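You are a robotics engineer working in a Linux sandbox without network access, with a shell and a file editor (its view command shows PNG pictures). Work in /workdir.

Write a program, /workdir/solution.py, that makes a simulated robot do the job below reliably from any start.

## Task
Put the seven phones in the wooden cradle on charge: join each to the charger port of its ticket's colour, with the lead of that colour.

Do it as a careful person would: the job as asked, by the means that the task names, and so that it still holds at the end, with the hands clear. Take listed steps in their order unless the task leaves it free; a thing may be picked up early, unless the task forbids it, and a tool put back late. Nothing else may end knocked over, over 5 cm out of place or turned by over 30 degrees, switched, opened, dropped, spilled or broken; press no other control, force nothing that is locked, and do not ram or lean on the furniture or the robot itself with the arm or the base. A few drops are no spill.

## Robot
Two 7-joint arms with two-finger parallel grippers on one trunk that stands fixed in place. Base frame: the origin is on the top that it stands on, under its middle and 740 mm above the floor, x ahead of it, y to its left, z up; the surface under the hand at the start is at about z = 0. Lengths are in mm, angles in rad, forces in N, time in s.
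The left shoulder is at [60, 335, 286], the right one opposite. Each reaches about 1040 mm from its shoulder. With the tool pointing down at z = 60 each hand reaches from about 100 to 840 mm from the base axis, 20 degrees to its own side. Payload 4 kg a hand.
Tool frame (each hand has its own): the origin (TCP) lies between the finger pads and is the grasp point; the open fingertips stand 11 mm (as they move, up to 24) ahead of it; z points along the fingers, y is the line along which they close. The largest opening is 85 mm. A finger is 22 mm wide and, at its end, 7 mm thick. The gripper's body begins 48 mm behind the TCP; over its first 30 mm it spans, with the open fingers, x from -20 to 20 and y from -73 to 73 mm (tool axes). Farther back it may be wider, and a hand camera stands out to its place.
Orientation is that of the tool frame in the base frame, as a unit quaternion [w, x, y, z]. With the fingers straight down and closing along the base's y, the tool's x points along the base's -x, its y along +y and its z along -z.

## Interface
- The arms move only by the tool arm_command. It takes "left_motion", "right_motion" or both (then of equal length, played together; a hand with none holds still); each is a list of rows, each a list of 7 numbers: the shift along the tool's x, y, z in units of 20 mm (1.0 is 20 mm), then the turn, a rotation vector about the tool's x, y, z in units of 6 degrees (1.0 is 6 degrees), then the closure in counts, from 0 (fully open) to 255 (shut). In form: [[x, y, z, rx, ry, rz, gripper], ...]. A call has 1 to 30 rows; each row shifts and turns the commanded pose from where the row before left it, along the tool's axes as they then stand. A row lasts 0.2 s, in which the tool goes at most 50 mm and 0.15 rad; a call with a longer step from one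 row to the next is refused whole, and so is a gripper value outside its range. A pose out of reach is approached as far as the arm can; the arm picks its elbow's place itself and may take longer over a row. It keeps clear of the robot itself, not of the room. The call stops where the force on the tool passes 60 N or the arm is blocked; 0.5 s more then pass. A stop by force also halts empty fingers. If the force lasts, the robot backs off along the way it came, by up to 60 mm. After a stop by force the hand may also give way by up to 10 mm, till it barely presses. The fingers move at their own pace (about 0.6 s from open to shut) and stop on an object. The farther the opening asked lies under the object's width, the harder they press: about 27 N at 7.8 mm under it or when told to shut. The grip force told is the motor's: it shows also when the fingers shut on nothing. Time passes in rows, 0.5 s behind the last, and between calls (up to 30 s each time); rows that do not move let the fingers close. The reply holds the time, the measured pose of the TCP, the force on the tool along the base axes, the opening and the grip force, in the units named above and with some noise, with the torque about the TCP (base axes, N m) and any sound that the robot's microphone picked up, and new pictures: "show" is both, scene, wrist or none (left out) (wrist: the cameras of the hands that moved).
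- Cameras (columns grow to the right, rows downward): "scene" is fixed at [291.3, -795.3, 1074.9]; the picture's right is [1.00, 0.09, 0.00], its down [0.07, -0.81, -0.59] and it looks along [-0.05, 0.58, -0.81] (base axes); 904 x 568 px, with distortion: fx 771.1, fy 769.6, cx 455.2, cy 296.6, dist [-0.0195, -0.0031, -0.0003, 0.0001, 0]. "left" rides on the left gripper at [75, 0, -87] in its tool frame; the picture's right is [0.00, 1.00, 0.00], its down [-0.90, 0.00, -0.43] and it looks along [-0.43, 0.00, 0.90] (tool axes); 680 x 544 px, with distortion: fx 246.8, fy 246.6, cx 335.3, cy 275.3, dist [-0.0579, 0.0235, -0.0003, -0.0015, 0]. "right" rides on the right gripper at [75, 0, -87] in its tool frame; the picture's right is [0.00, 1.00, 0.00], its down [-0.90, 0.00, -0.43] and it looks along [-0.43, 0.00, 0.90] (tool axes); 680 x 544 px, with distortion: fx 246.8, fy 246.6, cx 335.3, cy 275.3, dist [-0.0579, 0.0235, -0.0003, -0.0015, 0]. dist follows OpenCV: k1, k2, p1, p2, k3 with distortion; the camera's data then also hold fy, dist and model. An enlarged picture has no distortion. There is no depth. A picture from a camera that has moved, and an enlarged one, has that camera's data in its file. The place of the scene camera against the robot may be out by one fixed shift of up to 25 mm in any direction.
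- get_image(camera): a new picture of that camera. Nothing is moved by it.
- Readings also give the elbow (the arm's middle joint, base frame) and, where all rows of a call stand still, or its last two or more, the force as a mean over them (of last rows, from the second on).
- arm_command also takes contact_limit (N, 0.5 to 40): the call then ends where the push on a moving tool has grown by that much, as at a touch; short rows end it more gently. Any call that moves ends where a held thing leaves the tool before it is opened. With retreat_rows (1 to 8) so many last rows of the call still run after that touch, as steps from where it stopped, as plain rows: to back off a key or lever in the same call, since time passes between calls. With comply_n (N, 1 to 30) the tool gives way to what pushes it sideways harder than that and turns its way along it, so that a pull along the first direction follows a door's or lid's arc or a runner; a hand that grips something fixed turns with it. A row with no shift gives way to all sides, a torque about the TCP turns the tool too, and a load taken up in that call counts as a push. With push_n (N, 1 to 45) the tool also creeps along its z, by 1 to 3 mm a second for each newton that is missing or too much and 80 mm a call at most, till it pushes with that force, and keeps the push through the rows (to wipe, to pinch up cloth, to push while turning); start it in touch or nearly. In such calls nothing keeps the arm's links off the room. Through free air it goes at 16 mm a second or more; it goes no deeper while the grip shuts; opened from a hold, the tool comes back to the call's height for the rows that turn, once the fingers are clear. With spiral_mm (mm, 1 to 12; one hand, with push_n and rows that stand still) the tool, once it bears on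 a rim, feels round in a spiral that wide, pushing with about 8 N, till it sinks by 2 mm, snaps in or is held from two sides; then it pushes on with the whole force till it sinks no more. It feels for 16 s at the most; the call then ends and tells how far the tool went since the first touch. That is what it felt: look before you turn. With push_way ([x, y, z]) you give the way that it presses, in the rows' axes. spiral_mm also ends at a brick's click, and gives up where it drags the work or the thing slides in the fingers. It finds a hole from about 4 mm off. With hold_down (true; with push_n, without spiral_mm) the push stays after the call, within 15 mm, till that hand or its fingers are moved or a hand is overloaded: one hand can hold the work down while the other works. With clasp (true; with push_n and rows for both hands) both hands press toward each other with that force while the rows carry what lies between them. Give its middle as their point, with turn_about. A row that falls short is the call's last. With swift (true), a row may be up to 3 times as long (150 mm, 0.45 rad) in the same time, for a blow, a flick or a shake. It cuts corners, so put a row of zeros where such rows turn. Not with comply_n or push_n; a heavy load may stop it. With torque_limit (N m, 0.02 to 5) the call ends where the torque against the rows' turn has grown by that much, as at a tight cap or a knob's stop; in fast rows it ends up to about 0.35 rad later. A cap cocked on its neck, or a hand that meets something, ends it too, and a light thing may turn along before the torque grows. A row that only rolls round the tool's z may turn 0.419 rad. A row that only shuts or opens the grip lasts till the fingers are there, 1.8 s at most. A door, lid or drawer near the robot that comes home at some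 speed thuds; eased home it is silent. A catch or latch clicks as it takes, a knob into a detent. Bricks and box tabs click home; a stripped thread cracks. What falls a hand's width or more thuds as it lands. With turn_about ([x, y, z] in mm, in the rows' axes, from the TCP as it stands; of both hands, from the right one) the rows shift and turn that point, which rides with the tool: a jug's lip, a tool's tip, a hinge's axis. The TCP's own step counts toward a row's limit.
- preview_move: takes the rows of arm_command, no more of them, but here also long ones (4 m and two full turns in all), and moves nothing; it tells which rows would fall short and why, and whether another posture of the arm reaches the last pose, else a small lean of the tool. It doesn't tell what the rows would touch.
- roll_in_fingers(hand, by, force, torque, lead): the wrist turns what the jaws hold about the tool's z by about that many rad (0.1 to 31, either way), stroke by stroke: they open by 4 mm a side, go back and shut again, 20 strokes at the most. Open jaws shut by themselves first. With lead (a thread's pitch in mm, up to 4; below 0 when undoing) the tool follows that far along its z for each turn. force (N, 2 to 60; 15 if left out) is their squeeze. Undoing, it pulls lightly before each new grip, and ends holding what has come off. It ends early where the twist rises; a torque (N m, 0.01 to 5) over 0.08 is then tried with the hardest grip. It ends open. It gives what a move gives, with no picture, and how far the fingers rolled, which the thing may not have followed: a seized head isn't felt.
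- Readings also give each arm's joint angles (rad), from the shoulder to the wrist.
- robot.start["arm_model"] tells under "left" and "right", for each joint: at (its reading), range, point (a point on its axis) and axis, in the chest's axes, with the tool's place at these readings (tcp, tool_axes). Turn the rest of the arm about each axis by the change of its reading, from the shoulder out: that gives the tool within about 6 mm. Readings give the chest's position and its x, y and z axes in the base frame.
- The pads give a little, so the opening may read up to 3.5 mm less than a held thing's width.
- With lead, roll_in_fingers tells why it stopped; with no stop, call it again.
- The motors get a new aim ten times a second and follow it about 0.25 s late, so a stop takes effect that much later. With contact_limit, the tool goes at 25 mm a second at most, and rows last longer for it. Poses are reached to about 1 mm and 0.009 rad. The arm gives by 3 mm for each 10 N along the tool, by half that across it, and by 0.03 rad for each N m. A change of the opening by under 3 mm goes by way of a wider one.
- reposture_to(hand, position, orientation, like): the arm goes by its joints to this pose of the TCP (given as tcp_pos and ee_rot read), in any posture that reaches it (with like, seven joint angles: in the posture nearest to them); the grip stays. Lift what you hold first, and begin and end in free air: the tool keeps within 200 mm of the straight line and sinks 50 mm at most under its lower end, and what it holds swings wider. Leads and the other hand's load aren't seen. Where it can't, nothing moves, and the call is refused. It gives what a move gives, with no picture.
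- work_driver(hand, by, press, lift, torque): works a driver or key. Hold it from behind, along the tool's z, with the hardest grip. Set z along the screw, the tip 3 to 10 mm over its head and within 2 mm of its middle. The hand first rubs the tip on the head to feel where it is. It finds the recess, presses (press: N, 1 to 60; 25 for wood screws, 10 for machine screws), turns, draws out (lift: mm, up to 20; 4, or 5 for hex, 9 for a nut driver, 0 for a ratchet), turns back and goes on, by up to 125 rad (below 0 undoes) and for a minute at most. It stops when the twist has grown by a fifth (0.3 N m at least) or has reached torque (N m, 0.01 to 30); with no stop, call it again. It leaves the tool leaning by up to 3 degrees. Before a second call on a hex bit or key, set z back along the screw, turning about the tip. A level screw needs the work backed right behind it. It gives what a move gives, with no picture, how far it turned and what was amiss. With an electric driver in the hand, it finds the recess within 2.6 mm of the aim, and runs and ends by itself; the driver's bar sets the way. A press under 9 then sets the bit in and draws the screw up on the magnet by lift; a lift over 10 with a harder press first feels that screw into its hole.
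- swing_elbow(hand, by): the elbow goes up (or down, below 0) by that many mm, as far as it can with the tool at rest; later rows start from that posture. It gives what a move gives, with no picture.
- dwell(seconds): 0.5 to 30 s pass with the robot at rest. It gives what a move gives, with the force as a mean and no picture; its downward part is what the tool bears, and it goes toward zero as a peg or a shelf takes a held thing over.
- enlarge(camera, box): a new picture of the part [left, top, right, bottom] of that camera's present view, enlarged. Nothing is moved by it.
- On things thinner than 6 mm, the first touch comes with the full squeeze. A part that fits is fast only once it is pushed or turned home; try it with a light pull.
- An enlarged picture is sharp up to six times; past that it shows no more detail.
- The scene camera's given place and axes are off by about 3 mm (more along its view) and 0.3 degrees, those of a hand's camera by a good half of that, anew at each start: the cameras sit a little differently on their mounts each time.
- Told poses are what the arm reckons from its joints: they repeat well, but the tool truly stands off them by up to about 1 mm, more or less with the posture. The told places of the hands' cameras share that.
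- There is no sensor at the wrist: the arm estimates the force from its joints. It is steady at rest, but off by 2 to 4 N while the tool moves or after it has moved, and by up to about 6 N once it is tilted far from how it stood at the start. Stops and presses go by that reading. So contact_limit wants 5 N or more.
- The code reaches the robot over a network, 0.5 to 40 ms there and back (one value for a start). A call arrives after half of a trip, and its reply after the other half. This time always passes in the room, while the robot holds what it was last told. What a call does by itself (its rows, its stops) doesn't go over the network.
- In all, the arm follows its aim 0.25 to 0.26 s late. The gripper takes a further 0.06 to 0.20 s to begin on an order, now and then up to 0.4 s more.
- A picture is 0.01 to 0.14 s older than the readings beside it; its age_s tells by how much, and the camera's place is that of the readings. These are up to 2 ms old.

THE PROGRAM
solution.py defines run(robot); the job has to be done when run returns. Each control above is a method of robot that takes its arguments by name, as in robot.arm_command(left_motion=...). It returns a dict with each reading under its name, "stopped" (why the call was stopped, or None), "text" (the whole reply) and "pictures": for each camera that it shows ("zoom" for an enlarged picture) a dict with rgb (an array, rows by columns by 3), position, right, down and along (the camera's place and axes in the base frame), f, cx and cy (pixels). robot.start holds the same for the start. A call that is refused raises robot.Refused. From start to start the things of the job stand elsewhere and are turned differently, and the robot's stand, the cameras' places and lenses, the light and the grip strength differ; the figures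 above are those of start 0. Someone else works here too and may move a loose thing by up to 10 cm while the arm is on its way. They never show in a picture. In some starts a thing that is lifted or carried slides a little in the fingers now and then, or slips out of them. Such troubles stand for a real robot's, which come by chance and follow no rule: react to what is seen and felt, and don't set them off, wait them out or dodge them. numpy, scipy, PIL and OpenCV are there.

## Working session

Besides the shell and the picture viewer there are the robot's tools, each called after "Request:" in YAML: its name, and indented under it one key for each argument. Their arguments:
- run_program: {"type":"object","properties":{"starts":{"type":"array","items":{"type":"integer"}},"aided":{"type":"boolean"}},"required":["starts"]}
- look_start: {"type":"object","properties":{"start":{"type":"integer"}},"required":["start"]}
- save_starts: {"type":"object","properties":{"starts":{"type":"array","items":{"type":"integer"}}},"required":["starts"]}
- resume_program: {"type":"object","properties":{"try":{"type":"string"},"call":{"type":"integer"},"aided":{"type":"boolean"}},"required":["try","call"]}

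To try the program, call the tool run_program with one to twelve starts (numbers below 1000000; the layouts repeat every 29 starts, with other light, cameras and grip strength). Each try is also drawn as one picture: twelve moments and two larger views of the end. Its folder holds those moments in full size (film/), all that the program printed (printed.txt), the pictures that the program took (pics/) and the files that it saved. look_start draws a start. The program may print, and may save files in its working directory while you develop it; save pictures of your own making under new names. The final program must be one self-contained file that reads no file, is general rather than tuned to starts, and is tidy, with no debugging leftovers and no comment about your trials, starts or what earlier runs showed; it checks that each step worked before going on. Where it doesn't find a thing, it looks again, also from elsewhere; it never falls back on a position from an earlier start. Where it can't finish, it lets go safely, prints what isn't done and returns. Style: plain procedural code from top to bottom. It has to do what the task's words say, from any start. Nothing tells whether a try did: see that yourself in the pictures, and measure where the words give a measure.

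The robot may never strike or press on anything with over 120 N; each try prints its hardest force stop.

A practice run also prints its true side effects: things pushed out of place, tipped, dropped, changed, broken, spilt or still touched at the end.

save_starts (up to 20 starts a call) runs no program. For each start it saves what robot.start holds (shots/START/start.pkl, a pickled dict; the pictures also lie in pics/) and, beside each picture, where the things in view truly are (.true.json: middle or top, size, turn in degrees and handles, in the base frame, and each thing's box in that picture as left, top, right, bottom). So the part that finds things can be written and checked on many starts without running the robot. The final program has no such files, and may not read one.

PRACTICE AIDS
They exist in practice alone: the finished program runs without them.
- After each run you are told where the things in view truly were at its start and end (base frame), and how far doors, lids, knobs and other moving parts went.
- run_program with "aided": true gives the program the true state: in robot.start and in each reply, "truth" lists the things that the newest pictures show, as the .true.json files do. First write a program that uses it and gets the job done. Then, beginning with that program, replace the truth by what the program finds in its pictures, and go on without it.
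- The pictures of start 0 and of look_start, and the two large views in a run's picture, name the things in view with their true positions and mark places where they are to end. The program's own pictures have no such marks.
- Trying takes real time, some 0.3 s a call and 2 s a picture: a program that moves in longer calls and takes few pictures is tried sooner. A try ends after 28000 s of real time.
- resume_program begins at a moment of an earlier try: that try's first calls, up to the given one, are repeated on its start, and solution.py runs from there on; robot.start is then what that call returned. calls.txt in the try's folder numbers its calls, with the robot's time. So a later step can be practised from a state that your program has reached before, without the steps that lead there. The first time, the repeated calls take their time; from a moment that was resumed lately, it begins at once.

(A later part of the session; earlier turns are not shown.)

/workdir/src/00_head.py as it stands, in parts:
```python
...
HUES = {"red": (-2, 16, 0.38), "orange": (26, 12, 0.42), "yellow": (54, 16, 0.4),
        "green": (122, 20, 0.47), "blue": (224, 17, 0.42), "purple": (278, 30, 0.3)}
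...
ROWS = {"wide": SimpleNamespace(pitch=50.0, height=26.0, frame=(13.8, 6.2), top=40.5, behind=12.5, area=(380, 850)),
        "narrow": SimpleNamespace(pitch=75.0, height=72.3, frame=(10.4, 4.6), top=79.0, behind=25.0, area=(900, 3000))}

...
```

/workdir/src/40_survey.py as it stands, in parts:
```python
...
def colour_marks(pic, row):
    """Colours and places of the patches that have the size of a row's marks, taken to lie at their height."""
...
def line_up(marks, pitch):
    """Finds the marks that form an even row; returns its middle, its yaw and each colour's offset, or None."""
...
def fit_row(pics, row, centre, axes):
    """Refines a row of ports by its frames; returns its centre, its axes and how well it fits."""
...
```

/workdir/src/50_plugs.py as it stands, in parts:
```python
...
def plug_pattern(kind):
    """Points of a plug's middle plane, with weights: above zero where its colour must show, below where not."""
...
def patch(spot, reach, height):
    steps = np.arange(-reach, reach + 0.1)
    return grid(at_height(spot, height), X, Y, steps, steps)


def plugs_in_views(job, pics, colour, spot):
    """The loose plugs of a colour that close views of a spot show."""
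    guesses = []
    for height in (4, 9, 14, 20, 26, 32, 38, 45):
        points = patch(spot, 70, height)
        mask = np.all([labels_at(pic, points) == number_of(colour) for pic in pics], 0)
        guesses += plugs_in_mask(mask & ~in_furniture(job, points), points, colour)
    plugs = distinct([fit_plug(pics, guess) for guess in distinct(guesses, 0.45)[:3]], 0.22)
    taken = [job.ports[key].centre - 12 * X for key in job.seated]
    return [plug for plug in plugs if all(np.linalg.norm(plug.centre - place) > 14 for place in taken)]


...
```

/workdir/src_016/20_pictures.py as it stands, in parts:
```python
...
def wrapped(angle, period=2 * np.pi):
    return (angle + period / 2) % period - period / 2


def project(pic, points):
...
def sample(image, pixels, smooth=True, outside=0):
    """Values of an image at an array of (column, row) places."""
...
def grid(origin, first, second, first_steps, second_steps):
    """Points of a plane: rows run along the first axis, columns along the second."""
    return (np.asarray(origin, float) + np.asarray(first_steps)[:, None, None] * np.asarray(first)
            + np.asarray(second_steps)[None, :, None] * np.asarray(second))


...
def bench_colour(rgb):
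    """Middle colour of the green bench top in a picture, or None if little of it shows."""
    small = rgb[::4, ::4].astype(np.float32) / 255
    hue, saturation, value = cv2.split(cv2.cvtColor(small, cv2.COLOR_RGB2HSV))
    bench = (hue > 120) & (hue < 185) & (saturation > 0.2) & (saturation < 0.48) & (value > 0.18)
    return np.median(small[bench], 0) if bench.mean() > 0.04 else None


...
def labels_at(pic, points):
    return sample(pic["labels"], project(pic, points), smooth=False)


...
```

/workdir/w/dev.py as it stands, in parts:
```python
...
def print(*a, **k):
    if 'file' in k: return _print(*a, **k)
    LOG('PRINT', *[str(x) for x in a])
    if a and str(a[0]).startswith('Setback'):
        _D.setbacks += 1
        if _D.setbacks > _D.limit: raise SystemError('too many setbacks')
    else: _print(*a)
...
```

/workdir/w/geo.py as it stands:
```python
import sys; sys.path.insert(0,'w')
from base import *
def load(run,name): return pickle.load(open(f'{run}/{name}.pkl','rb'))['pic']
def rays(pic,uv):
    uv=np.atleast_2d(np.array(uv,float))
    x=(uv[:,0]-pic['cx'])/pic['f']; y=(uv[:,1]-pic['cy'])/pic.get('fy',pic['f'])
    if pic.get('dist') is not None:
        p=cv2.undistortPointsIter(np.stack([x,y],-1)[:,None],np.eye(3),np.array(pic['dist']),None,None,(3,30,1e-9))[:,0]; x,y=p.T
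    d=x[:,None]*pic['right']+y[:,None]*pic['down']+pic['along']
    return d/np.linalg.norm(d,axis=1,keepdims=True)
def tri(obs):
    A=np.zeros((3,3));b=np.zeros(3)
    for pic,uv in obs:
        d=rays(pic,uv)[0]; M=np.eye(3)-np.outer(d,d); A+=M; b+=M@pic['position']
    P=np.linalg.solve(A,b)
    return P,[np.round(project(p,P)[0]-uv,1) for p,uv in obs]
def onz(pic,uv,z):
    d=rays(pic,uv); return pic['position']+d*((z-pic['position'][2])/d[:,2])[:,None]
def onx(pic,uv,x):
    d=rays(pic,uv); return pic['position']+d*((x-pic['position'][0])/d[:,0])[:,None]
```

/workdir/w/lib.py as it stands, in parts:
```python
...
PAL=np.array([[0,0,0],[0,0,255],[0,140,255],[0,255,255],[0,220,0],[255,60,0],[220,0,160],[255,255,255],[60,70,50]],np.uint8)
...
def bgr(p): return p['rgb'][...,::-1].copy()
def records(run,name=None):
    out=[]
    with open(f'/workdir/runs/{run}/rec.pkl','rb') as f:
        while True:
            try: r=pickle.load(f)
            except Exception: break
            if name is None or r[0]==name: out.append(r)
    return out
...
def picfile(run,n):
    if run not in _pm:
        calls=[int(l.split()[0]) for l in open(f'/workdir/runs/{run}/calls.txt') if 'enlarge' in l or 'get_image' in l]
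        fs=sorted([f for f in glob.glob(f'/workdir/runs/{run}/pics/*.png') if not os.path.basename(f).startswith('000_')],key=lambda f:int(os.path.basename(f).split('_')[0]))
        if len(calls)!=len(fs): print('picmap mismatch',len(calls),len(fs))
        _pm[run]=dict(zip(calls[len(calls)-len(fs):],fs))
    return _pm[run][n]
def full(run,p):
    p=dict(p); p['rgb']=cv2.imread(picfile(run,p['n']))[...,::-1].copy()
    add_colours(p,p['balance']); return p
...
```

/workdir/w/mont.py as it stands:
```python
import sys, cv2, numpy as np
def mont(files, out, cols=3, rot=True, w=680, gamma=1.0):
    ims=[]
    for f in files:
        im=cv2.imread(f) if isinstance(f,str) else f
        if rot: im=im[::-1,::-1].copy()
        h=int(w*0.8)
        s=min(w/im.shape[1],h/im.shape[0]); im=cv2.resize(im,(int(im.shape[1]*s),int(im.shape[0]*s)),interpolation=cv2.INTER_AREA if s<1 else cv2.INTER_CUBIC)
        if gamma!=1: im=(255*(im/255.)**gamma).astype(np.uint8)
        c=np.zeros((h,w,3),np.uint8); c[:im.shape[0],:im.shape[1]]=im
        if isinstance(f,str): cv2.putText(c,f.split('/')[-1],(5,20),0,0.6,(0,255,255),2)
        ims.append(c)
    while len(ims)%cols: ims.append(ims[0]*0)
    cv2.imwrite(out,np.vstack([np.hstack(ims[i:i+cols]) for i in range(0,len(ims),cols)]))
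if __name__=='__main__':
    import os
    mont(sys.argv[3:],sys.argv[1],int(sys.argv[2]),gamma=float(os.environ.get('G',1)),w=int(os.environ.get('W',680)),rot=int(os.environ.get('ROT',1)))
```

Request:
run_program:
  starts: [58,59,62,63,65,96,71,78]

```text
start 58: the program ran to its end; ended at 1672 s after 1035 calls; force stops 0; side effects: none; picture: runs/019_start58/film.png
truly, at the start (base frame, mm): blue charging lead middle [214.0, 42.0, 3.0]; blue wide plug middle [305.0, 76.0, 4.0], turned -81.0 degrees; blue narrow plug middle [310.0, 37.0, 4.0], turned -81.0 degrees; yellow charging lead middle [223.0, 264.0, 2.0]; yellow wide plug middle [315.0, 231.0, 4.0], turned -122.0 degrees; yellow narrow plug middle [293.0, 198.0, 4.0], turned -122.0 degrees; red charging lead middle [276.0, 129.0, 2.0]; red wide plug middle [370.0, 156.0, 4.0], turned -86.0 degrees; red narrow plug middle [372.0, 116.0, 4.0], turned -86.0 degrees; white charging lead middle [263.0, -84.0, 2.0]; white wide plug middle [360.0, -77.0, 4.0], turned -98.0 degrees; white narrow plug middle [353.0, -116.0, 4.0], turned -98.0 degrees; green charging lead middle [248.0, -165.0, 2.0]; green wide plug middle [345.0, -153.0, 4.0], turned -95.0 degrees; green narrow plug middle [340.0, -193.0, 4.0], turned -95.0 degrees; purple charging lead middle [285.0, 39.0, 2.0]
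truly, at the end (base frame, mm): blue charging lead middle [290.0, 70.0, 15.0]; blue wide plug middle [388.0, 80.0, 26.0], turned 91.0 degrees; blue narrow plug middle [347.0, -7.0, 6.0], turned 32.0 degrees; yellow charging lead middle [349.0, 104.0, 29.0]; yellow wide plug middle [388.0, 130.0, 26.0], turned -90.0 degrees; yellow narrow plug middle [458.0, 132.0, 72.0], turned -90.0 degrees; red charging lead middle [343.0, 34.0, 59.0]; red wide plug middle [388.0, -20.0, 26.0], turned -89.0 degrees; red narrow plug middle [458.0, 56.0, 73.0], turned -90.0 degrees; white charging lead middle [344.0, -6.0, 28.0]; white wide plug middle [388.0, 30.0, 26.0], turned -90.0 degrees; white narrow plug middle [458.0, -20.0, 73.0], turned -91.0 degrees; green charging lead middle [341.0, -123.0, 64.0]; green wide plug middle [387.0, -170.0, 26.0], turned -89.0 degrees; green narrow plug middle [458.0, -96.0, 73.0], turned -90.0 degrees; purple charging lead middle [340.0, -134.0, 31.0]
Not done: [('blue', 'narrow')]

start 59: the program crashed; ended at 44 s after 22 calls; force stops 0; side effects: none; picture: runs/019_start59/film.png
truly, at the start (base frame, mm): blue charging lead middle [231.0, 171.0, 2.0]; blue wide plug middle [328.0, 174.0, 4.0], turned -100.0 degrees; blue narrow plug middle [323.0, 151.0, 4.0], turned -89.0 degrees; yellow charging lead middle [241.0, 295.0, 2.0]; yellow wide plug middle [328.0, 339.0, 4.0], turned -74.0 degrees; yellow narrow plug middle [337.0, 301.0, 4.0], turned -74.0 degrees; red charging lead middle [179.0, 224.0, 2.0]; red wide plug middle [271.0, 257.0, 4.0], turned -81.0 degrees; red narrow plug middle [276.0, 217.0, 4.0], turned -83.0 degrees; white charging lead middle [266.0, -14.0, 2.0]; white wide plug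 middle [357.0, 23.0, 4.0], turned -80.0 degrees; white narrow plug middle [363.0, -17.0, 4.0], turned -80.0 degrees; green charging lead middle [213.0, -78.0, 2.0]; green wide plug middle [308.0, -58.0, 4.0], turned -90.0 degrees; green narrow plug middle [307.0, -98.0, 4.0], turned -90.0 degrees; purple charging lead middle [281.0, 110.0, 2.0]
truly, at the end (base frame, mm): blue charging lead middle [231.0, 171.0, 2.0]; blue wide plug middle [328.0, 174.0, 4.0], turned -100.0 degrees; blue narrow plug middle [323.0, 151.0, 4.0], turned -89.0 degrees; yellow charging lead middle [241.0, 295.0, 2.0]; yellow wide plug middle [328.0, 339.0, 4.0], turned -74.0 degrees; yellow narrow plug middle [337.0, 301.0, 4.0], turned -74.0 degrees; red charging lead middle [179.0, 224.0, 2.0]; red wide plug middle [271.0, 257.0, 4.0], turned -81.0 degrees; red narrow plug middle [276.0, 217.0, 4.0], turned -83.0 degrees; white charging lead middle [266.0, -14.0, 2.0]; white wide plug middle [357.0, 23.0, 4.0], turned -80.0 degrees; white narrow plug middle [363.0, -17.0, 4.0], turned -80.0 degrees; green charging lead middle [213.0, -78.0, 2.0]; green wide plug middle [308.0, -58.0, 4.0], turned -90.0 degrees; green narrow plug middle [307.0, -98.0, 4.0], turned -90.0 degrees; purple charging lead middle [281.0, 110.0, 2.0]
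Traceback (most recent call last):
  File "solution.py", line 1294, in run
    try: _run(_Robot(robot))
         ~~~~^^^^^^^^^^^^^^^
  File "solution.py", line 1191, in run
    survey(job)
    ~~~~~~^^^^^
  File "solution.py", line 1182, in survey
    job.ports = find_ports(job.hands)
                ~~~~~~~~~~^^^^^^^^^^^
  File "solution.py", line 1247, in g
    try: r = f(*a, **k)
             ~^^^^^^^^^
  File "solution.py", line 506, in find_ports
    for kind, (middle, yaw, offsets) in find_rows(hands).items():
                                        ~~~~~~~~~^^^^^^^
  File "solution.py", line 500, in find_rows
    raise Setback("the charger's labels or the phones' tickets were not found")
<run_path>.Setback: the charger's labels or the phones' tickets were not found

start 62: the program ran to its end; ended at 1642 s after 976 calls; force stops 2, the hardest at 60 N; side effects: build back was pushed out of place; picture: runs/019_start62/film.png
truly, at the start (base frame, mm): blue charging lead middle [226.0, 36.0, 2.0]; blue wide plug middle [316.0, 73.0, 4.0], turned -79.0 degrees; blue narrow plug middle [323.0, 33.0, 4.0], turned -79.0 degrees; yellow charging lead middle [251.0, 237.0, 3.0]; yellow wide plug middle [342.0, 273.0, 4.0], turned -80.0 degrees; yellow narrow plug middle [346.0, 233.0, 4.0], turned -79.0 degrees; red charging lead middle [206.0, 192.0, 3.0]; red wide plug middle [299.0, 168.0, 5.0], turned -117.0 degrees; red narrow plug middle [282.0, 131.0, 4.0], turned -116.0 degrees; white charging lead middle [219.0, -79.0, 2.0]; white wide plug middle [317.0, -74.0, 4.0], turned -98.0 degrees; white narrow plug middle [310.0, -113.0, 4.0], turned -98.0 degrees; green charging lead middle [151.0, -197.0, 2.0]; green wide plug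 middle [239.0, -155.0, 4.0], turned -77.0 degrees; green narrow plug middle [247.0, -195.0, 4.0], turned -77.0 degrees; purple charging lead middle [200.0, -20.0, 2.0]
truly, at the end (base frame, mm): blue charging lead middle [294.0, 158.0, 50.0]; blue wide plug middle [339.0, 80.0, 26.0], turned -90.0 degrees; blue narrow plug middle [408.0, 208.0, 73.0], turned -90.0 degrees; yellow charging lead middle [301.0, 103.0, 29.0]; yellow wide plug middle [338.0, 130.0, 26.0], turned -90.0 degrees; yellow narrow plug middle [408.0, 132.0, 73.0], turned -90.0 degrees; red charging lead middle [291.0, 31.0, 61.0]; red wide plug middle [338.0, -20.0, 26.0], turned -90.0 degrees; red narrow plug middle [408.0, 56.0, 73.0], turned -90.0 degrees; white charging lead middle [294.0, -6.0, 28.0]; white wide plug middle [338.0, 30.0, 26.0], turned -90.0 degrees; white narrow plug middle [407.0, -19.0, 73.0], turned -92.0 degrees; green charging lead middle [183.0, -280.0, 3.0]; green wide plug middle [276.0, -283.0, 5.0], turned -95.0 degrees; green narrow plug middle [274.0, -266.0, 4.0], turned -93.0 degrees; purple charging lead middle [404.0, -331.0, 59.0]
Not done: [('green', 'wide'), ('green', 'narrow')]

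start 63: the program ran to its end; ended at 1727 s after 993 calls; force stops 0; side effects: none; picture: runs/019_start63/film.png
truly, at the start (base frame, mm): blue charging lead middle [221.0, 10.0, 2.0]; blue wide plug middle [317.0, 27.0, 4.0], turned -91.0 degrees; blue narrow plug middle [315.0, -13.0, 4.0], turned -91.0 degrees; yellow charging lead middle [168.0, 110.0, 3.0]; yellow wide plug middle [241.0, 176.0, 4.0], turned -58.0 degrees; yellow narrow plug middle [259.0, 141.0, 4.0], turned -59.0 degrees; red charging lead middle [163.0, 54.0, 2.0]; red wide plug middle [251.0, 95.0, 4.0], turned -75.0 degrees; red narrow plug middle [260.0, 58.0, 4.0], turned -77.0 degrees; white charging lead middle [197.0, -148.0, 2.0]; white wide plug middle [292.0, -124.0, 4.0], turned -88.0 degrees; white narrow plug middle [292.0, -164.0, 4.0], turned -88.0 degrees; green charging lead middle [172.0, -235.0, 2.0]; green wide plug middle [265.0, -205.0, 4.0], turned -84.0 degrees; green narrow plug middle [268.0, -244.0, 4.0], turned -84.0 degrees; purple charging lead middle [193.0, -75.0, 2.0]
truly, at the end (base frame, mm): blue charging lead middle [295.0, 108.0, 51.0]; blue wide plug middle [339.0, 30.0, 26.0], turned -90.0 degrees; blue narrow plug middle [408.0, 159.0, 73.0], turned -90.0 degrees; yellow charging lead middle [301.0, 53.0, 29.0]; yellow wide plug middle [338.0, 80.0, 26.0], turned -90.0 degrees; yellow narrow plug middle [408.0, 82.0, 73.0], turned -90.0 degrees; red wide plug middle [337.0, -70.0, 26.0], turned -90.0 degrees; red narrow plug middle [408.0, 6.0, 73.0], turned -90.0 degrees; white charging lead middle [303.0, -61.0, 25.0]; white wide plug middle [338.0, -20.0, 25.0], turned -90.0 degrees; white narrow plug middle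 [408.0, -70.0, 73.0], turned -91.0 degrees; green charging lead middle [293.0, -196.0, 65.0]; green wide plug middle [338.0, -220.0, 26.0], turned -90.0 degrees; green narrow plug middle [408.0, -146.0, 73.0], turned -90.0 degrees; purple charging lead middle [287.0, -183.0, 45.0]; purple wide plug middle [338.0, -120.0, 26.0], turned -90.0 degrees
Not done: [('orange', 'wide'), ('orange', 'narrow')]

start 65: the program crashed; ended at 32 s after 26 calls; force stops 0; side effects: none; picture: runs/019_start65/film.png
truly, at the start (base frame, mm): blue charging lead middle [234.0, 1.0, 2.0]; blue wide plug middle [330.0, 23.0, 4.0], turned -89.0 degrees; blue narrow plug middle [329.0, -17.0, 4.0], turned -89.0 degrees; yellow charging lead middle [266.0, 114.0, 3.0]; yellow wide plug middle [331.0, 187.0, 4.0], turned -54.0 degrees; yellow narrow plug middle [353.0, 154.0, 4.0], turned -53.0 degrees; red charging lead middle [249.0, 89.0, 4.0]; red wide plug middle [344.0, 76.0, 5.0], turned -108.0 degrees; red narrow plug middle [338.0, 60.0, 4.0], turned -98.0 degrees; white charging lead middle [198.0, -150.0, 2.0]; white wide plug middle [295.0, -138.0, 4.0], turned -95.0 degrees; white narrow plug middle [290.0, -178.0, 4.0], turned -95.0 degrees; green charging lead middle [279.0, -211.0, 2.0]; green wide plug middle [364.0, -161.0, 4.0], turned -79.0 degrees; green narrow plug middle [371.0, -200.0, 4.0], turned -79.0 degrees; purple charging lead middle [265.0, -88.0, 2.0]
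truly, at the end (base frame, mm): blue charging lead middle [234.0, 1.0, 2.0]; blue wide plug middle [330.0, 23.0, 4.0], turned -89.0 degrees; blue narrow plug middle [329.0, -17.0, 4.0], turned -89.0 degrees; yellow charging lead middle [266.0, 114.0, 3.0]; yellow wide plug middle [331.0, 187.0, 4.0], turned -54.0 degrees; yellow narrow plug middle [353.0, 154.0, 4.0], turned -53.0 degrees; red charging lead middle [249.0, 89.0, 4.0]; red wide plug middle [344.0, 76.0, 5.0], turned -108.0 degrees; red narrow plug middle [338.0, 60.0, 4.0], turned -98.0 degrees; white charging lead middle [198.0, -150.0, 2.0]; white wide plug middle [295.0, -138.0, 4.0], turned -95.0 degrees; white narrow plug middle [290.0, -178.0, 4.0], turned -95.0 degrees; green charging lead middle [279.0, -211.0, 2.0]; green wide plug middle [364.0, -161.0, 4.0], turned -79.0 degrees; green narrow plug middle [371.0, -200.0, 4.0], turned -79.0 degrees; purple charging lead middle [265.0, -88.0, 2.0]
Traceback (most recent call last):
  File "solution.py", line 1294, in run
    try: _run(_Robot(robot))
         ~~~~^^^^^^^^^^^^^^^
  File "solution.py", line 1191, in run
    survey(job)
    ~~~~~~^^^^^
  File "solution.py", line 1182, in survey
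    job.ports = find_ports(job.hands)
                ~~~~~~~~~~^^^^^^^^^^^
  File "solution.py", line 1247, in g
    try: r = f(*a, **k)
             ~^^^^^^^^^
  File "solution.py", line 519, in find_ports
    raise Setback(f"the ports for the {kind} plugs were not found")
<run_path>.Setback: the ports for the narrow plugs were not found

start 96: the program ran to its end; ended at 1112 s after 649 calls; force stops 1, the hardest at 60 N; side effects: none; picture: runs/019_start96/film.png
truly, at the start (base frame, mm): blue charging lead middle [219.0, 56.0, 2.0]; blue wide plug middle [315.0, 73.0, 4.0], turned -92.0 degrees; blue narrow plug middle [312.0, 33.0, 4.0], turned -92.0 degrees; yellow charging lead middle [153.0, 177.0, 2.0]; yellow wide plug middle [239.0, 226.0, 4.0], turned -70.0 degrees; yellow narrow plug middle [246.0, 190.0, 4.0], turned -68.0 degrees; red charging lead middle [215.0, 124.0, 2.0]; red wide plug middle [309.0, 144.0, 4.0], turned -87.0 degrees; red narrow plug middle [311.0, 107.0, 4.0], turned -92.0 degrees; white charging lead middle [161.0, -50.0, 2.0]; white wide plug middle [255.0, -79.0, 4.0], turned -119.0 degrees; white narrow plug middle [234.0, -113.0, 4.0], turned -119.0 degrees; green charging lead middle [219.0, -202.0, 2.0]; green wide plug middle [301.0, -149.0, 4.0], turned -69.0 degrees; green narrow plug middle [314.0, -187.0, 4.0], turned -69.0 degrees; purple charging lead middle [237.0, -96.0, 4.0]
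truly, at the end (base frame, mm): blue charging lead middle [295.0, 158.0, 51.0]; blue wide plug middle [338.0, 80.0, 26.0], turned -90.0 degrees; blue narrow plug middle [408.0, 208.0, 73.0], turned -90.0 degrees; yellow charging lead middle [299.0, 105.0, 29.0]; yellow wide plug middle [338.0, 130.0, 26.0], turned -90.0 degrees; yellow narrow plug middle [408.0, 132.0, 73.0], turned -90.0 degrees; red charging lead middle [293.0, 35.0, 58.0]; red wide plug middle [338.0, -20.0, 26.0], turned -90.0 degrees; red narrow plug middle [408.0, 56.0, 73.0], turned -90.0 degrees; white charging lead middle [300.0, -11.0, 28.0]; white wide plug middle [339.0, 30.0, 26.0], turned -90.0 degrees; white narrow plug middle [408.0, -19.0, 73.0], turned -91.0 degrees; green charging lead middle [468.0, 359.0, 2.0]; green wide plug middle [457.0, 463.0, 4.0], turned -6.0 degrees; green narrow plug middle [523.0, 439.0, 4.0], turned -17.0 degrees; purple charging lead middle [623.0, 363.0, 32.0]
too many setbacks

start 71: the program crashed; ended at 44 s after 26 calls; force stops 0; side effects: none; picture: runs/019_start71/film.png
truly, at the start (base frame, mm): blue charging lead middle [200.0, 156.0, 2.0]; blue wide plug middle [295.0, 176.0, 4.0], turned -90.0 degrees; blue narrow plug middle [294.0, 136.0, 4.0], turned -90.0 degrees; yellow charging lead middle [241.0, 400.0, 2.0]; yellow wide plug middle [330.0, 359.0, 4.0], turned -127.0 degrees; yellow narrow plug middle [305.0, 327.0, 4.0], turned -127.0 degrees; red charging lead middle [206.0, 254.0, 2.0]; red wide plug middle [303.0, 261.0, 4.0], turned -97.0 degrees; red narrow plug middle [297.0, 222.0, 4.0], turned -97.0 degrees; white charging lead middle [224.0, 7.0, 2.0]; white wide plug middle [321.0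, 20.0, 4.0], turned -94.0 degrees; white narrow plug middle [316.0, -20.0, 4.0], turned -94.0 degrees; green charging lead middle [202.0, -82.0, 2.0]; green wide plug middle [296.0, -53.0, 4.0], turned -85.0 degrees; green narrow plug middle [298.0, -93.0, 4.0], turned -85.0 degrees; purple charging lead middle [199.0, 73.0, 2.0]
truly, at the end (base frame, mm): blue charging lead middle [200.0, 156.0, 2.0]; blue wide plug middle [295.0, 176.0, 4.0], turned -90.0 degrees; blue narrow plug middle [294.0, 136.0, 4.0], turned -90.0 degrees; yellow charging lead middle [241.0, 400.0, 2.0]; yellow wide plug middle [330.0, 359.0, 4.0], turned -127.0 degrees; yellow narrow plug middle [305.0, 327.0, 4.0], turned -127.0 degrees; red charging lead middle [206.0, 254.0, 2.0]; red wide plug middle [303.0, 261.0, 4.0], turned -97.0 degrees; red narrow plug middle [297.0, 222.0, 4.0], turned -97.0 degrees; white charging lead middle [224.0, 7.0, 2.0]; white wide plug middle [321.0, 20.0, 4.0], turned -94.0 degrees; white narrow plug middle [316.0, -20.0, 4.0], turned -94.0 degrees; green charging lead middle [202.0, -82.0, 2.0]; green wide plug middle [296.0, -53.0, 4.0], turned -85.0 degrees; green narrow plug middle [298.0, -93.0, 4.0], turned -85.0 degrees; purple charging lead middle [199.0, 73.0, 2.0]
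Traceback (most recent call last):
  File "solution.py", line 1294, in run
    try: _run(_Robot(robot))
         ~~~~^^^^^^^^^^^^^^^
  File "solution.py", line 1191, in run
    survey(job)
    ~~~~~~^^^^^
  File "solution.py", line 1182, in survey
    job.ports = find_ports(job.hands)
                ~~~~~~~~~~^^^^^^^^^^^
  File "solution.py", line 1247, in g
    try: r = f(*a, **k)
             ~^^^^^^^^^
  File "solution.py", line 519, in find_ports
    raise Setback(f"the ports for the {kind} plugs were not found")
<run_path>.Setback: the ports for the narrow plugs were not found

start 78: the program ran to its end; ended at 1800 s after 1000 calls; force stops 0; side effects: none; picture: runs/019_start78/film.png
truly, at the start (base frame, mm): blue charging lead middle [159.0, -7.0, 2.0]; blue wide plug middle [251.0, 25.0, 4.0], turned -83.0 degrees; blue narrow plug middle [255.0, -15.0, 4.0], turned -83.0 degrees; yellow charging lead middle [214.0, 188.0, 2.0]; yellow wide plug middle [312.0, 183.0, 4.0], turned -105.0 degrees; yellow narrow plug middle [300.0, 145.0, 4.0], turned -105.0 degrees; red charging lead middle [234.0, 55.0, 2.0]; red wide plug middle [326.0, 87.0, 4.0], turned -83.0 degrees; red narrow plug middle [330.0, 47.0, 4.0], turned -83.0 degrees; white charging lead middle [203.0, -158.0, 2.0]; white wide plug middle [295.0, -123.0, 4.0], turned -81.0 degrees; white narrow plug middle [299.0, -163.0, 4.0], turned -81.0 degrees; green charging lead middle [216.0, -253.0, 2.0]; green wide plug middle [301.0, -204.0, 4.0], turned -72.0 degrees; green narrow plug middle [312.0, -243.0, 4.0], turned -72.0 degrees; purple charging lead middle [215.0, -45.0, 2.0]
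truly, at the end (base frame, mm): blue charging lead middle [295.0, 108.0, 50.0]; blue wide plug middle [338.0, 30.0, 26.0], turned -90.0 degrees; blue narrow plug middle [408.0, 158.0, 73.0], turned -90.0 degrees; yellow charging lead middle [301.0, 54.0, 29.0]; yellow wide plug middle [338.0, 80.0, 26.0], turned -90.0 degrees; yellow narrow plug middle [408.0, 82.0, 73.0], turned -90.0 degrees; red charging lead middle [292.0, -15.0, 57.0]; red wide plug middle [338.0, -70.0, 26.0], turned -90.0 degrees; red narrow plug middle [407.0, 6.0, 73.0], turned -90.0 degrees; white charging lead middle [295.0, -56.0, 28.0]; white wide plug middle [339.0, -20.0, 26.0], turned -90.0 degrees; white narrow plug middle [408.0, -69.0, 73.0], turned -91.0 degrees; green charging lead middle [292.0, -166.0, 59.0]; green wide plug middle [338.0, -220.0, 26.0], turned -90.0 degrees; green narrow plug middle [407.0, -146.0, 73.0], turned -90.0 degrees; purple charging lead middle [306.0, -197.0, 27.0]
Not done: [('orange', 'wide'), ('orange', 'narrow')]
```

```bash
cd /workdir; python w/lg.py 019; grep -h -E "fit_row|fit_fingers" runs/019_start{59,65,71}/log.txt | cut -c1-150
```

```text
start58 25:Pre 53:Pbl 80:Ppu 107:Sye 138:Fye !146 no plug of yellow lead was found that can be gripped! 146:Fye !170 no plug of yellow lead was found that can be gripped! 170:Fye !188 no plug of yellow lead was found that can be gripped! 188:Fye !206 no plug of yellow lead was found that can be gripped! 212:UNPLUGye {216 pop} 216:LAYle 233:Sye 260:Fye 287:Sbl 315:Fbl 330:Fbl 351:Fbl 374:Fbl 401:UNPLUGbl {405 pop} 405:LAYle 423:Sbl 451:Fbl 466:Fbl 494:Fbl 515:Fbl !531 grip on blue lead missed! 538:UNPLUGbl {542 pop} 542:LAYle 560:Sbl 588:Fbl 603:Fbl 625:Fbl 655:Swh 683:Fwh 711:Pgr 739:Sre 768:Fre 797:Spu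 825:Fpu 858:Sor 875:LAYri 893:Sor 921:For 955:Sgr 984:Fgr !1035 Not done: [('blue', 'narrow')]! #1035 t1672  END real 2418.11 cpu 85.41

start59 #22 t44  END real 48.65 cpu 3.47

start62 25:Pbl 53:Pre 80:Sye 107:Fye 134:Ppu 161:Sbl !168 stopped in row 5 (left hand): force on tool passed its limit at 60 N (! 175:Sbl 203:Fbl 230:Swh NOFIT 268:LAYri 286:Swh 314:Fwh 329:Fwh 365:Pgr 392:Sre 421:Fre 450:Spu 478:Fpu 507:Sor 535:For 563:Sgr 591:Fgr !598 no plug of green lead was found that can be gripped! 598:Fgr 627:Fgr 650:Fgr 680:UNPLUGgr {685 pop} 685:LAYri {687 pop} 703:Sgr !714 grip on green lead missed! 722:Sgr 733:LAYri 751:Sgr 762:LAYri 780:Sgr !792 grip on green lead missed! 800:Sgr !811 grip on green lead missed! 819:Sgr !826 no plug of green lead was found that can be gripped! 833:Sgr 844:LAYri 862:Sgr 873:LAYri 891:Sgr 902:LAYri 920:Sgr 937:LAYri !976 Not done: [('green', 'wide'), ('green', 'narrow')]! #976 t1642  END real 2406.59 cpu 76.14

start63 25:Pre 52:Pbl 80:Sye 90:LAYle 107:Sye 134:Fye 161:Ppu 188:Sbl 216:Fbl 243:Swh 271:Fwh 299:Pgr 327:Sre 356:Fre 385:Spu 413:Fpu 442:Sor 470:For 486:For 509:For 532:For 562:UNPLUGor {568 pop} 568:LAYri 586:Sor 597:LAYri 615:Sor 627:LAYri 645:Sor 657:LAYri 675:Sor 687:LAYri 705:Sor 717:LAYri 735:Sor 748:LAYri 766:Sor 777:LAYri 795:Sor 807:LAYri 825:Sor 836:LAYri 854:Sor 866:LAYri 885:Por 914:Sgr 944:Fgr !993 Not done: [('orange', 'wide'), ('orange', 'narrow')]! #993 t1727  END real 2443.47 cpu 74.42

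start65 #26 t32  END real 40.13 cpu 3.45

start71 #26 t44  END real 45.68 cpu 3.44

start78 25:Pre 53:Pbl 80:Ppu 107:Sye 134:Fye 161:Sbl 189:Fbl 216:Swh 244:Fwh 272:Pgr 300:Sre 329:Fre 358:Spu 386:Fpu 415:Sor 436:LAYri 454:Sor 466:LAYri 484:Sor 495:LAYri 513:Sor 524:LAYri 542:Sor 553:LAYri 571:Sor 582:LAYri 600:Sor 611:LAYri 629:Sor 640:LAYri 658:Sor 669:LAYri 687:Sor 698:LAYri 716:Sor 727:LAYri 745:Sor 756:LAYri 774:Sor 785:LAYri 803:Sor 815:LAYri 833:Sor 844:LAYri 862:Sor 873:LAYri 892:Por 921:Sgr 951:Fgr !1000 Not done: [('orange', 'wide'), ('orange', 'narrow')]! #1000 t1800  END real 2528.15 cpu 77.71

start96 25:Pre 53:Pbl 81:Sye 91:LAYle {96 leant} {97 leant} 108:Sye 135:Fye 162:Ppu 189:Pwh !189 there is no room to put white lead aside! 195:Pwh !195 there is no room to put white lead aside! 201:Pwh !201 there is no room to put white lead aside! 207:Sbl 235:Fbl 262:Swh 290:Fwh 318:Pgr 346:Sre 375:Fre 404:Spu 414:LAYle 431:Spu !438 stopped in row 4 (left hand): force on tool passed its limit at 60 N (! 445:Spu 455:LAYle 472:Spu 482:LAYle 499:Spu 509:LAYle 526:Spu 536:LAYle 553:Spu !565 no plug of purple lead was found that can be gripped! 571:Spu 587:LAYle 604:Spu 614:LAYle 631:Spu !637 no plug of purple lead was found that can be gripped! 643:Spu !649 no plug of purple lead was found that can be gripped! #649 t1112  END real 1867.64 cpu 54.13

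#4 t21  fit_fingers  = ([ 0.4  -0.15  2.6 ], 0.91)
#6 t23  fit_fingers  = ([ 2.17 -0.12 -3.92], 0.93)
#4 t9  fit_fingers  = ([ 0.82  0.17 -1.84], 0.88)
#6 t12  fit_fingers  = ([0.44 1.44 1.44], 0.91)
#14 t21    fit_row  = ([399.14 -69.72  26.6 ], A(3, 3), 0.64)
#18 t25    fit_row  = ([473.09 -68.63  70.99], A(3, 3), 0.29)
#22 t28    fit_row  = ([468.43 -70.1   73.74], A(3, 3), 0.29)
#26 t32    fit_row  = ([470.8  -69.95  72.08], A(3, 3), 0.33)
#4 t20  fit_fingers  = ([-0.49 -1.75  1.52], 0.91)
#6 t22  fit_fingers  = ([ 1.38 -1.06  0.52], 0.90)
#14 t32    fit_row  = ([351.32  79.42  24.82], A(3, 3), 0.47)
#18 t36    fit_row  = ([422.37  79.6   71.11], A(3, 3), 0.34)
#22 t40    fit_row  = ([420.98  80.44  72.57], A(3, 3), 0.30)
#26 t44    fit_row  = ([421.91  79.5   71.05], A(3, 3), 0.34)
```

```bash
cd /workdir/w; python v.py 4 019s59:8,10,20,22 019s65:16,18 019s71:16,18
```

```text
(no output)
```

View /workdir/w/m.png

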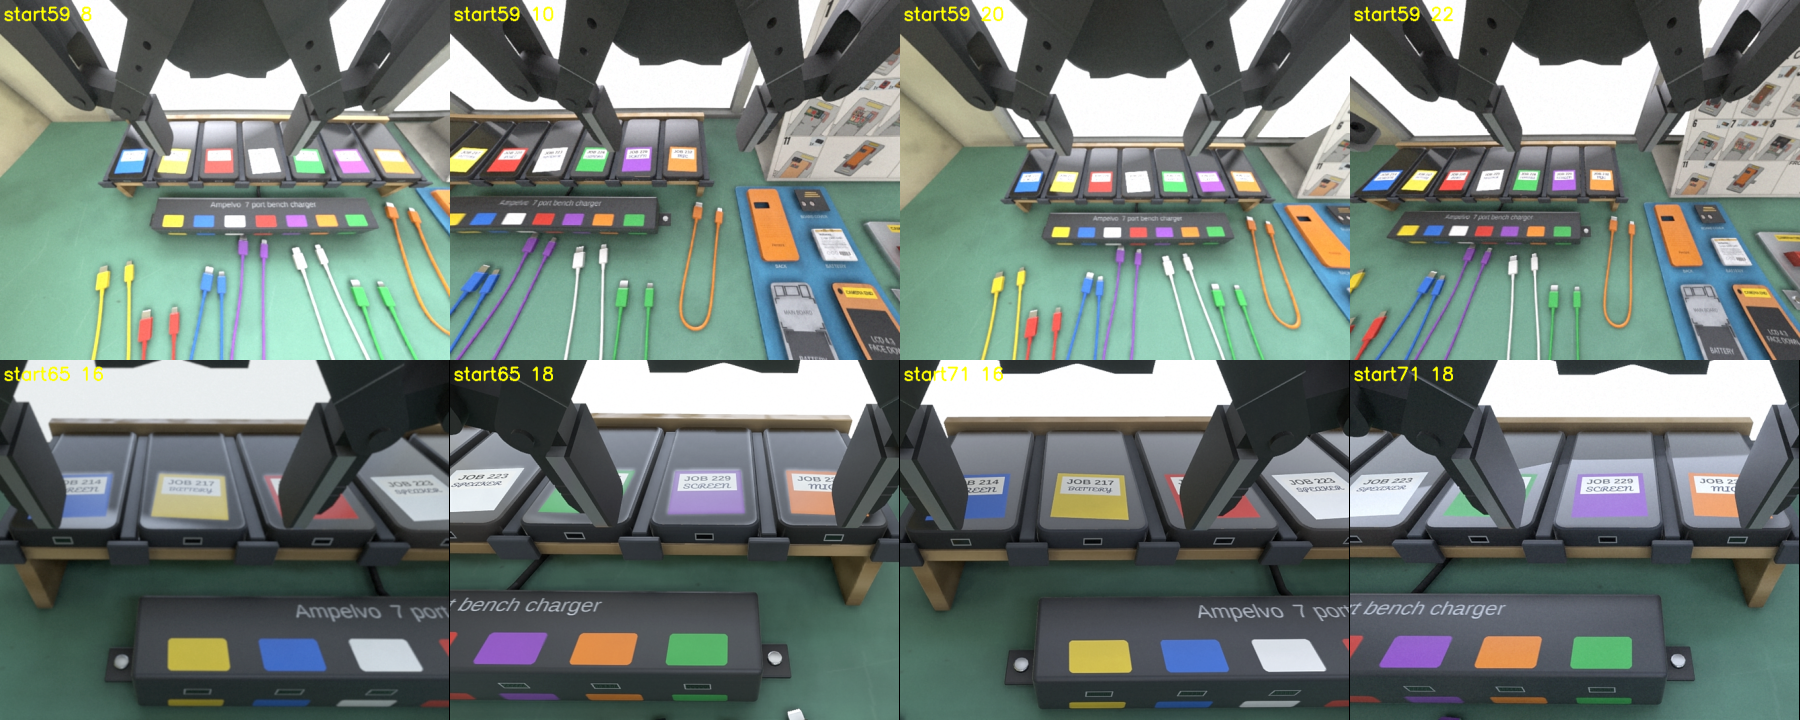

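```bash
cd /workdir/w; sed -i 's/pitch=75.0, height=72.3/pitch=76.0, height=72.5/' ../src/00_head.py; cat > t.py <<'E'
from lib import *
run='019_start59'
P=[full(run,r[4]) for r in records(run,'pic')][2:]
L=[]
for kind,row in ROWS.items():
    M=[]
    for p in P:
        m=colour_marks(p,row); M+=m
        print(kind,p['n'],[(c[:2],*q[:2].astype(int).tolist()) for c,q in m], line_up(M,row.pitch) is not None)
for p in P[:4]:
    pts=grid(79*Z,X,Y,np.arange(380,560.0),np.arange(-220,380.0))
    L.append(np.vstack([sample(bgr(p),project(p,pts)),PAL[labels_at(p,pts)]])[::-1,::-1])
cv2.imwrite('m.png',np.vstack([np.hstack(L[:2]),np.hstack(L[2:])]))
for run in ('019_start65','019_start71','019_start58','019_start78'):
    for r in records(run,'fit_row')[1:2]:
        pics,row,c,a=r[3]; row=ROWS['narrow']; x=fit_row([full(run,p) for p in pics],row,c,a); print(run,r[4][2],x[0],x[2])
E
python t.py
```

```text
wide 8 [('re', 413, 79), ('ye', 414, 230), ('ye', 413, -21), ('ye', 471, -159), ('gr', 413, -71), ('bl', 413, 180), ('pu', 414, 29), ('wh', 413, 129)] True
wide 10 [('re', 413, 81), ('or', 308, -368), ('or', 414, -19), ('or', 504, -356), ('ye', 318, -374), ('ye', 668, 356), ('ye', 669, 201), ('ye', 670, 304), ('gr', 414, -70), ('bl', 414, 182), ('pu', 414, 31), ('wh', 414, 132), ('wh', 547, 29), ('wh', 638, -56)] True
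wide 12 [('re', 413, 79), ('ye', 412, -21), ('ye', 413, 230), ('gr', 413, -71), ('bl', 413, 180), ('pu', 413, 29), ('wh', 413, 130)] True
wide 14 [('re', 413, 81), ('or', 314, -372), ('or', 413, -19), ('or', 510, -359), ('ye', 324, -378), ('gr', 414, -69), ('pu', 413, 31), ('wh', 294, -292), ('wh', 311, -291), ('wh', 413, 132), ('wh', 505, -489), ('wh', 534, -146)] True
wide 16 [('re', 414, 79), ('ye', 413, -22), ('ye', 451, -135), ('ye', 500, -192), ('ye', 575, -241), ('gr', 413, -72), ('pu', 413, 28), ('wh', 414, 129), ('wh', 555, -245)] True
wide 18 [('re', 416, 83), ('or', 223, -356), ('or', 292, -368), ('or', 416, -18), ('ye', 301, -374), ('ye', 376, -482), ('bl', 417, 184), ('pu', 415, 32), ('wh', 416, 134)] True
wide 20 [('re', 414, 80), ('or', 415, -23), ('or', 504, -346), ('ye', 413, 230), ('ye', 662, -214), ('ye', 664, -161), ('gr', 413, -71), ('bl', 413, 180), ('pu', 413, 29), ('wh', 413, 129), ('wh', 547, 329)] True
wide 22 [('re', 413, 81), ('or', 305, -368), ('or', 413, -20), ('or', 504, -356), ('ye', 315, -375), ('ye', 413, 232), ('gr', 413, -70), ('bl', 413, 181), ('pu', 413, 31), ('wh', 413, 131), ('wh', 544, -156), ('wh', 544, 18), ('wh', 545, 192), ('wh', 546, 280)] True
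narrow 8 [('re', 493, 155), ('ye', 494, -148), ('ye', 494, 233), ('gr', 493, 3), ('pu', 494, -74), ('wh', 507, 79), ('wh', 518, -73), ('wh', 587, 227), ('wh', 588, 159), ('wh', 623, 126)] False
narrow 10 [('re', 493, 157), ('or', 493, -147), ('ye', 494, 228), ('gr', 494, 5), ('pu', 494, -71), ('wh', 507, 81)] False
narrow 12 [('re', 493, 155), ('ye', 493, -149), ('ye', 493, 234), ('ye', 618, 156), ('gr', 493, 4), ('pu', 493, -73), ('wh', 506, 79), ('wh', 517, -73), ('wh', 673, -132)] False
narrow 14 [('re', 494, 157), ('or', 493, -147), ('ye', 617, -131), ('ye', 618, 130), ('gr', 494, 6), ('pu', 494, -72), ('wh', 499, -474), ('wh', 507, 81)] False
narrow 16 [] False
narrow 18 [('re', 496, 163), ('ye', 498, 238), ('wh', 581, 230)] False
narrow 20 [('re', 493, 155), ('ye', 493, 234), ('ye', 494, -148), ('gr', 493, 4), ('bl', 492, 308), ('pu', 492, -73), ('wh', 507, 80), ('wh', 667, -184), ('wh', 667, 366)] False
narrow 22 [('re', 493, 157), ('or', 493, -148), ('ye', 494, 234), ('ye', 617, 223), ('gr', 493, 5), ('bl', 493, 309), ('pu', 493, -72), ('wh', 363, -336), ('wh', 506, 80)] False
019_start65 0.29367770122896536 [469.64 -70.3   73.22] 0.4912874477446518
019_start71 0.3391875850825372 [420.89  79.54  72.11] 0.42609979243118745
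019_start58 0.441514440459022 [470.57 -20.01  72.65] 0.49829599158735216
019_start78 0.4542525975786217 [420.9  -69.83  71.96] 0.6494485414188299
```

View /workdir/w/m.png

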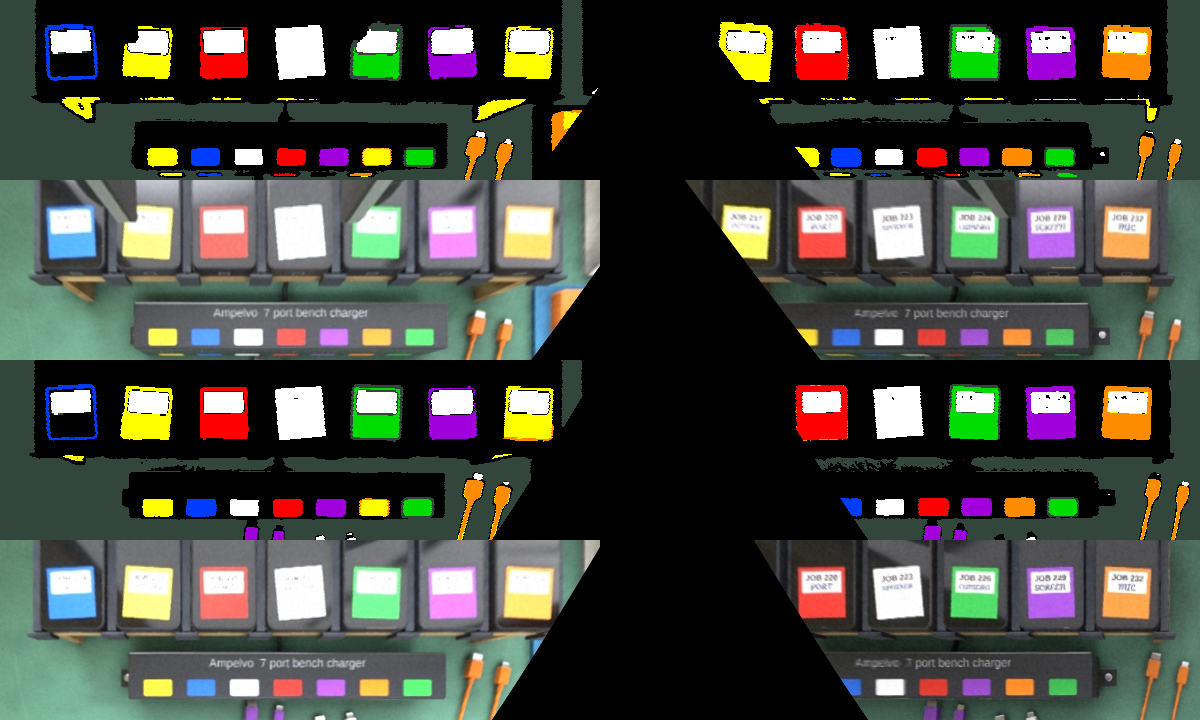

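```bash
cd /workdir/w; cat > t.py <<'E'
from lib import *
out={}
def add(c,p,pt,tag):
    raw=np.median(sample(p['rgb'].astype(np.float32),project(p,pt)).reshape(-1,3),0); b=bench_colour(p['rgb'])
    h=cv2.cvtColor((raw/255*p['balance']).astype(np.float32)[None,None],cv2.COLOR_RGB2HSV)[0,0]
    out.setdefault(c,[]).append((*raw,wrapped(h[0]-HUES.get(c,[0])[0],360)+HUES.get(c,[0])[0],h[1]*100,0 if b is None else b[1]*255,*(p['balance']*100),tag))
for d in sorted(glob.glob('/workdir/runs/01[69]*')):
    run=os.path.basename(d); seen=set()
    for r in records(run,'plugs_in_views'):
        for q in r[4]:
            key=(q.colour,r[3][1][-1]['hand'])
            if q.score>0.55 and key not in seen:
                seen.add(key); p=dict(r[3][1][-1]); p['rgb']=cv2.imread(picfile(run,p['n']))[...,::-1]
                add(q.colour,p,q.centre+3*Z+plug_pattern(q.kind)[0][:35]*0.6@q.axes[:,:2].T,int(run.split('start')[1]))
run='019_start59'
for p in [full(run,r[4]) for r in records(run,'pic')][2:4]:
    for c,y in zip(('yellow','blue','white','red','purple','orange','green'),range(230,-71,-50)): add('L'+c,p,patch(np.array([413,y,0]),3,40.5),59)
    for c,y in zip(('blue','yellow','red','white','green','purple','orange'),range(308,-150,-76)): add('T'+c,p,patch(np.array([492,y,0]),3,79),59)
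for c,v in out.items():
    v=np.array(v); v=v[np.argsort(v[:,3])]
    print(c,len(v),*[x.round().astype(int).tolist() for x in (v[[0,len(v)//2,-1]] if len(v)>2 else v)])
E
python t.py
```

```text
red 18 [231, 102, 104, 1, 57, 150, 99, 100, 95, 63] [186, 62, 57, 2, 69, 118, 100, 100, 100, 58] [255, 88, 85, 4, 68, 177, 95, 100, 91, 62]
blue 11 [42, 71, 130, 217, 68, 95, 95, 100, 95, 62] [62, 105, 206, 220, 67, 126, 102, 100, 92, 0] [69, 101, 184, 222, 67, 116, 90, 100, 102, 58]
purple 13 [134, 76, 156, 272, 52, 122, 90, 100, 102, 58] [152, 94, 218, 274, 54, 147, 104, 100, 94, 78] [153, 92, 214, 276, 53, 145, 100, 100, 91, 78]
yellow 11 [232, 184, 59, 50, 71, 125, 90, 100, 102, 58] [229, 203, 64, 52, 72, 139, 98, 100, 97, 7] [255, 237, 99, 58, 61, 152, 95, 100, 95, 62]
white 9 [253, 254, 254, 62, 9, 149, 100, 100, 91, 78] [255, 255, 255, 90, 9, 170, 95, 100, 91, 62] [255, 255, 255, 155, 4, 162, 96, 100, 98, 5]
green 11 [55, 138, 67, 124, 58, 111, 104, 100, 94, 78] [85, 179, 91, 130, 57, 130, 90, 100, 102, 58] [92, 208, 109, 131, 57, 159, 97, 100, 100, 4]
orange 6 [183, 102, 50, 24, 73, 93, 100, 100, 100, 58] [250, 169, 113, 28, 59, 152, 99, 100, 90, 63] [246, 169, 111, 31, 57, 153, 95, 100, 91, 62]
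Lyellow 2 [254, 225, 50, 55, 80, 142, 95, 100, 95, 59] [254, 254, 89, 63, 67, 183, 97, 100, 95, 59]
Lblue 2 [97, 172, 255, -151, 61, 183, 97, 100, 95, 59] [58, 118, 234, -142, 75, 142, 95, 100, 95, 59]
Lwhite 2 [254, 254, 255, 101, 5, 183, 97, 100, 95, 59] [254, 254, 254, 125, 5, 142, 95, 100, 95, 59]
Lred 2 [233, 65, 56, 4, 76, 142, 95, 100, 95, 59] [255, 110, 102, 5, 61, 183, 97, 100, 95, 59]
Lpurple 2 [165, 87, 215, -85, 58, 142, 95, 100, 95, 59] [226, 130, 254, -72, 46, 183, 97, 100, 95, 59]
Lorange 2 [255, 153, 61, 31, 76, 142, 95, 100, 95, 59] [255, 217, 98, 48, 62, 183, 97, 100, 95, 59]
Lgreen 2 [82, 201, 99, 128, 61, 142, 95, 100, 95, 59] [115, 254, 141, 130, 56, 183, 97, 100, 95, 59]
Tblue 2 [90, 186, 254, -158, 64, 183, 97, 100, 95, 59] [0, 0, 0, 0, 0, 142, 95, 100, 95, 59]
Tyellow 2 [254, 254, 146, 64, 45, 183, 97, 100, 95, 59] [254, 254, 103, 65, 61, 142, 95, 100, 95, 59]
Tred 2 [254, 78, 70, 4, 72, 142, 95, 100, 95, 59] [255, 124, 116, 6, 55, 183, 97, 100, 95, 59]
Twhite 2 [254, 254, 254, 102, 5, 183, 97, 100, 95, 59] [254, 254, 254, 124, 5, 142, 95, 100, 95, 59]
Tgreen 2 [87, 231, 111, 129, 64, 142, 95, 100, 95, 59] [120, 254, 156, 134, 54, 183, 97, 100, 95, 59]
Tpurple 2 [191, 104, 246, -85, 56, 142, 95, 100, 95, 59] [254, 145, 254, -58, 41, 183, 97, 100, 95, 59]
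Torange 2 [255, 175, 85, 35, 66, 142, 95, 100, 95, 59] [255, 235, 115, 55, 56, 183, 97, 100, 95, 59]
```

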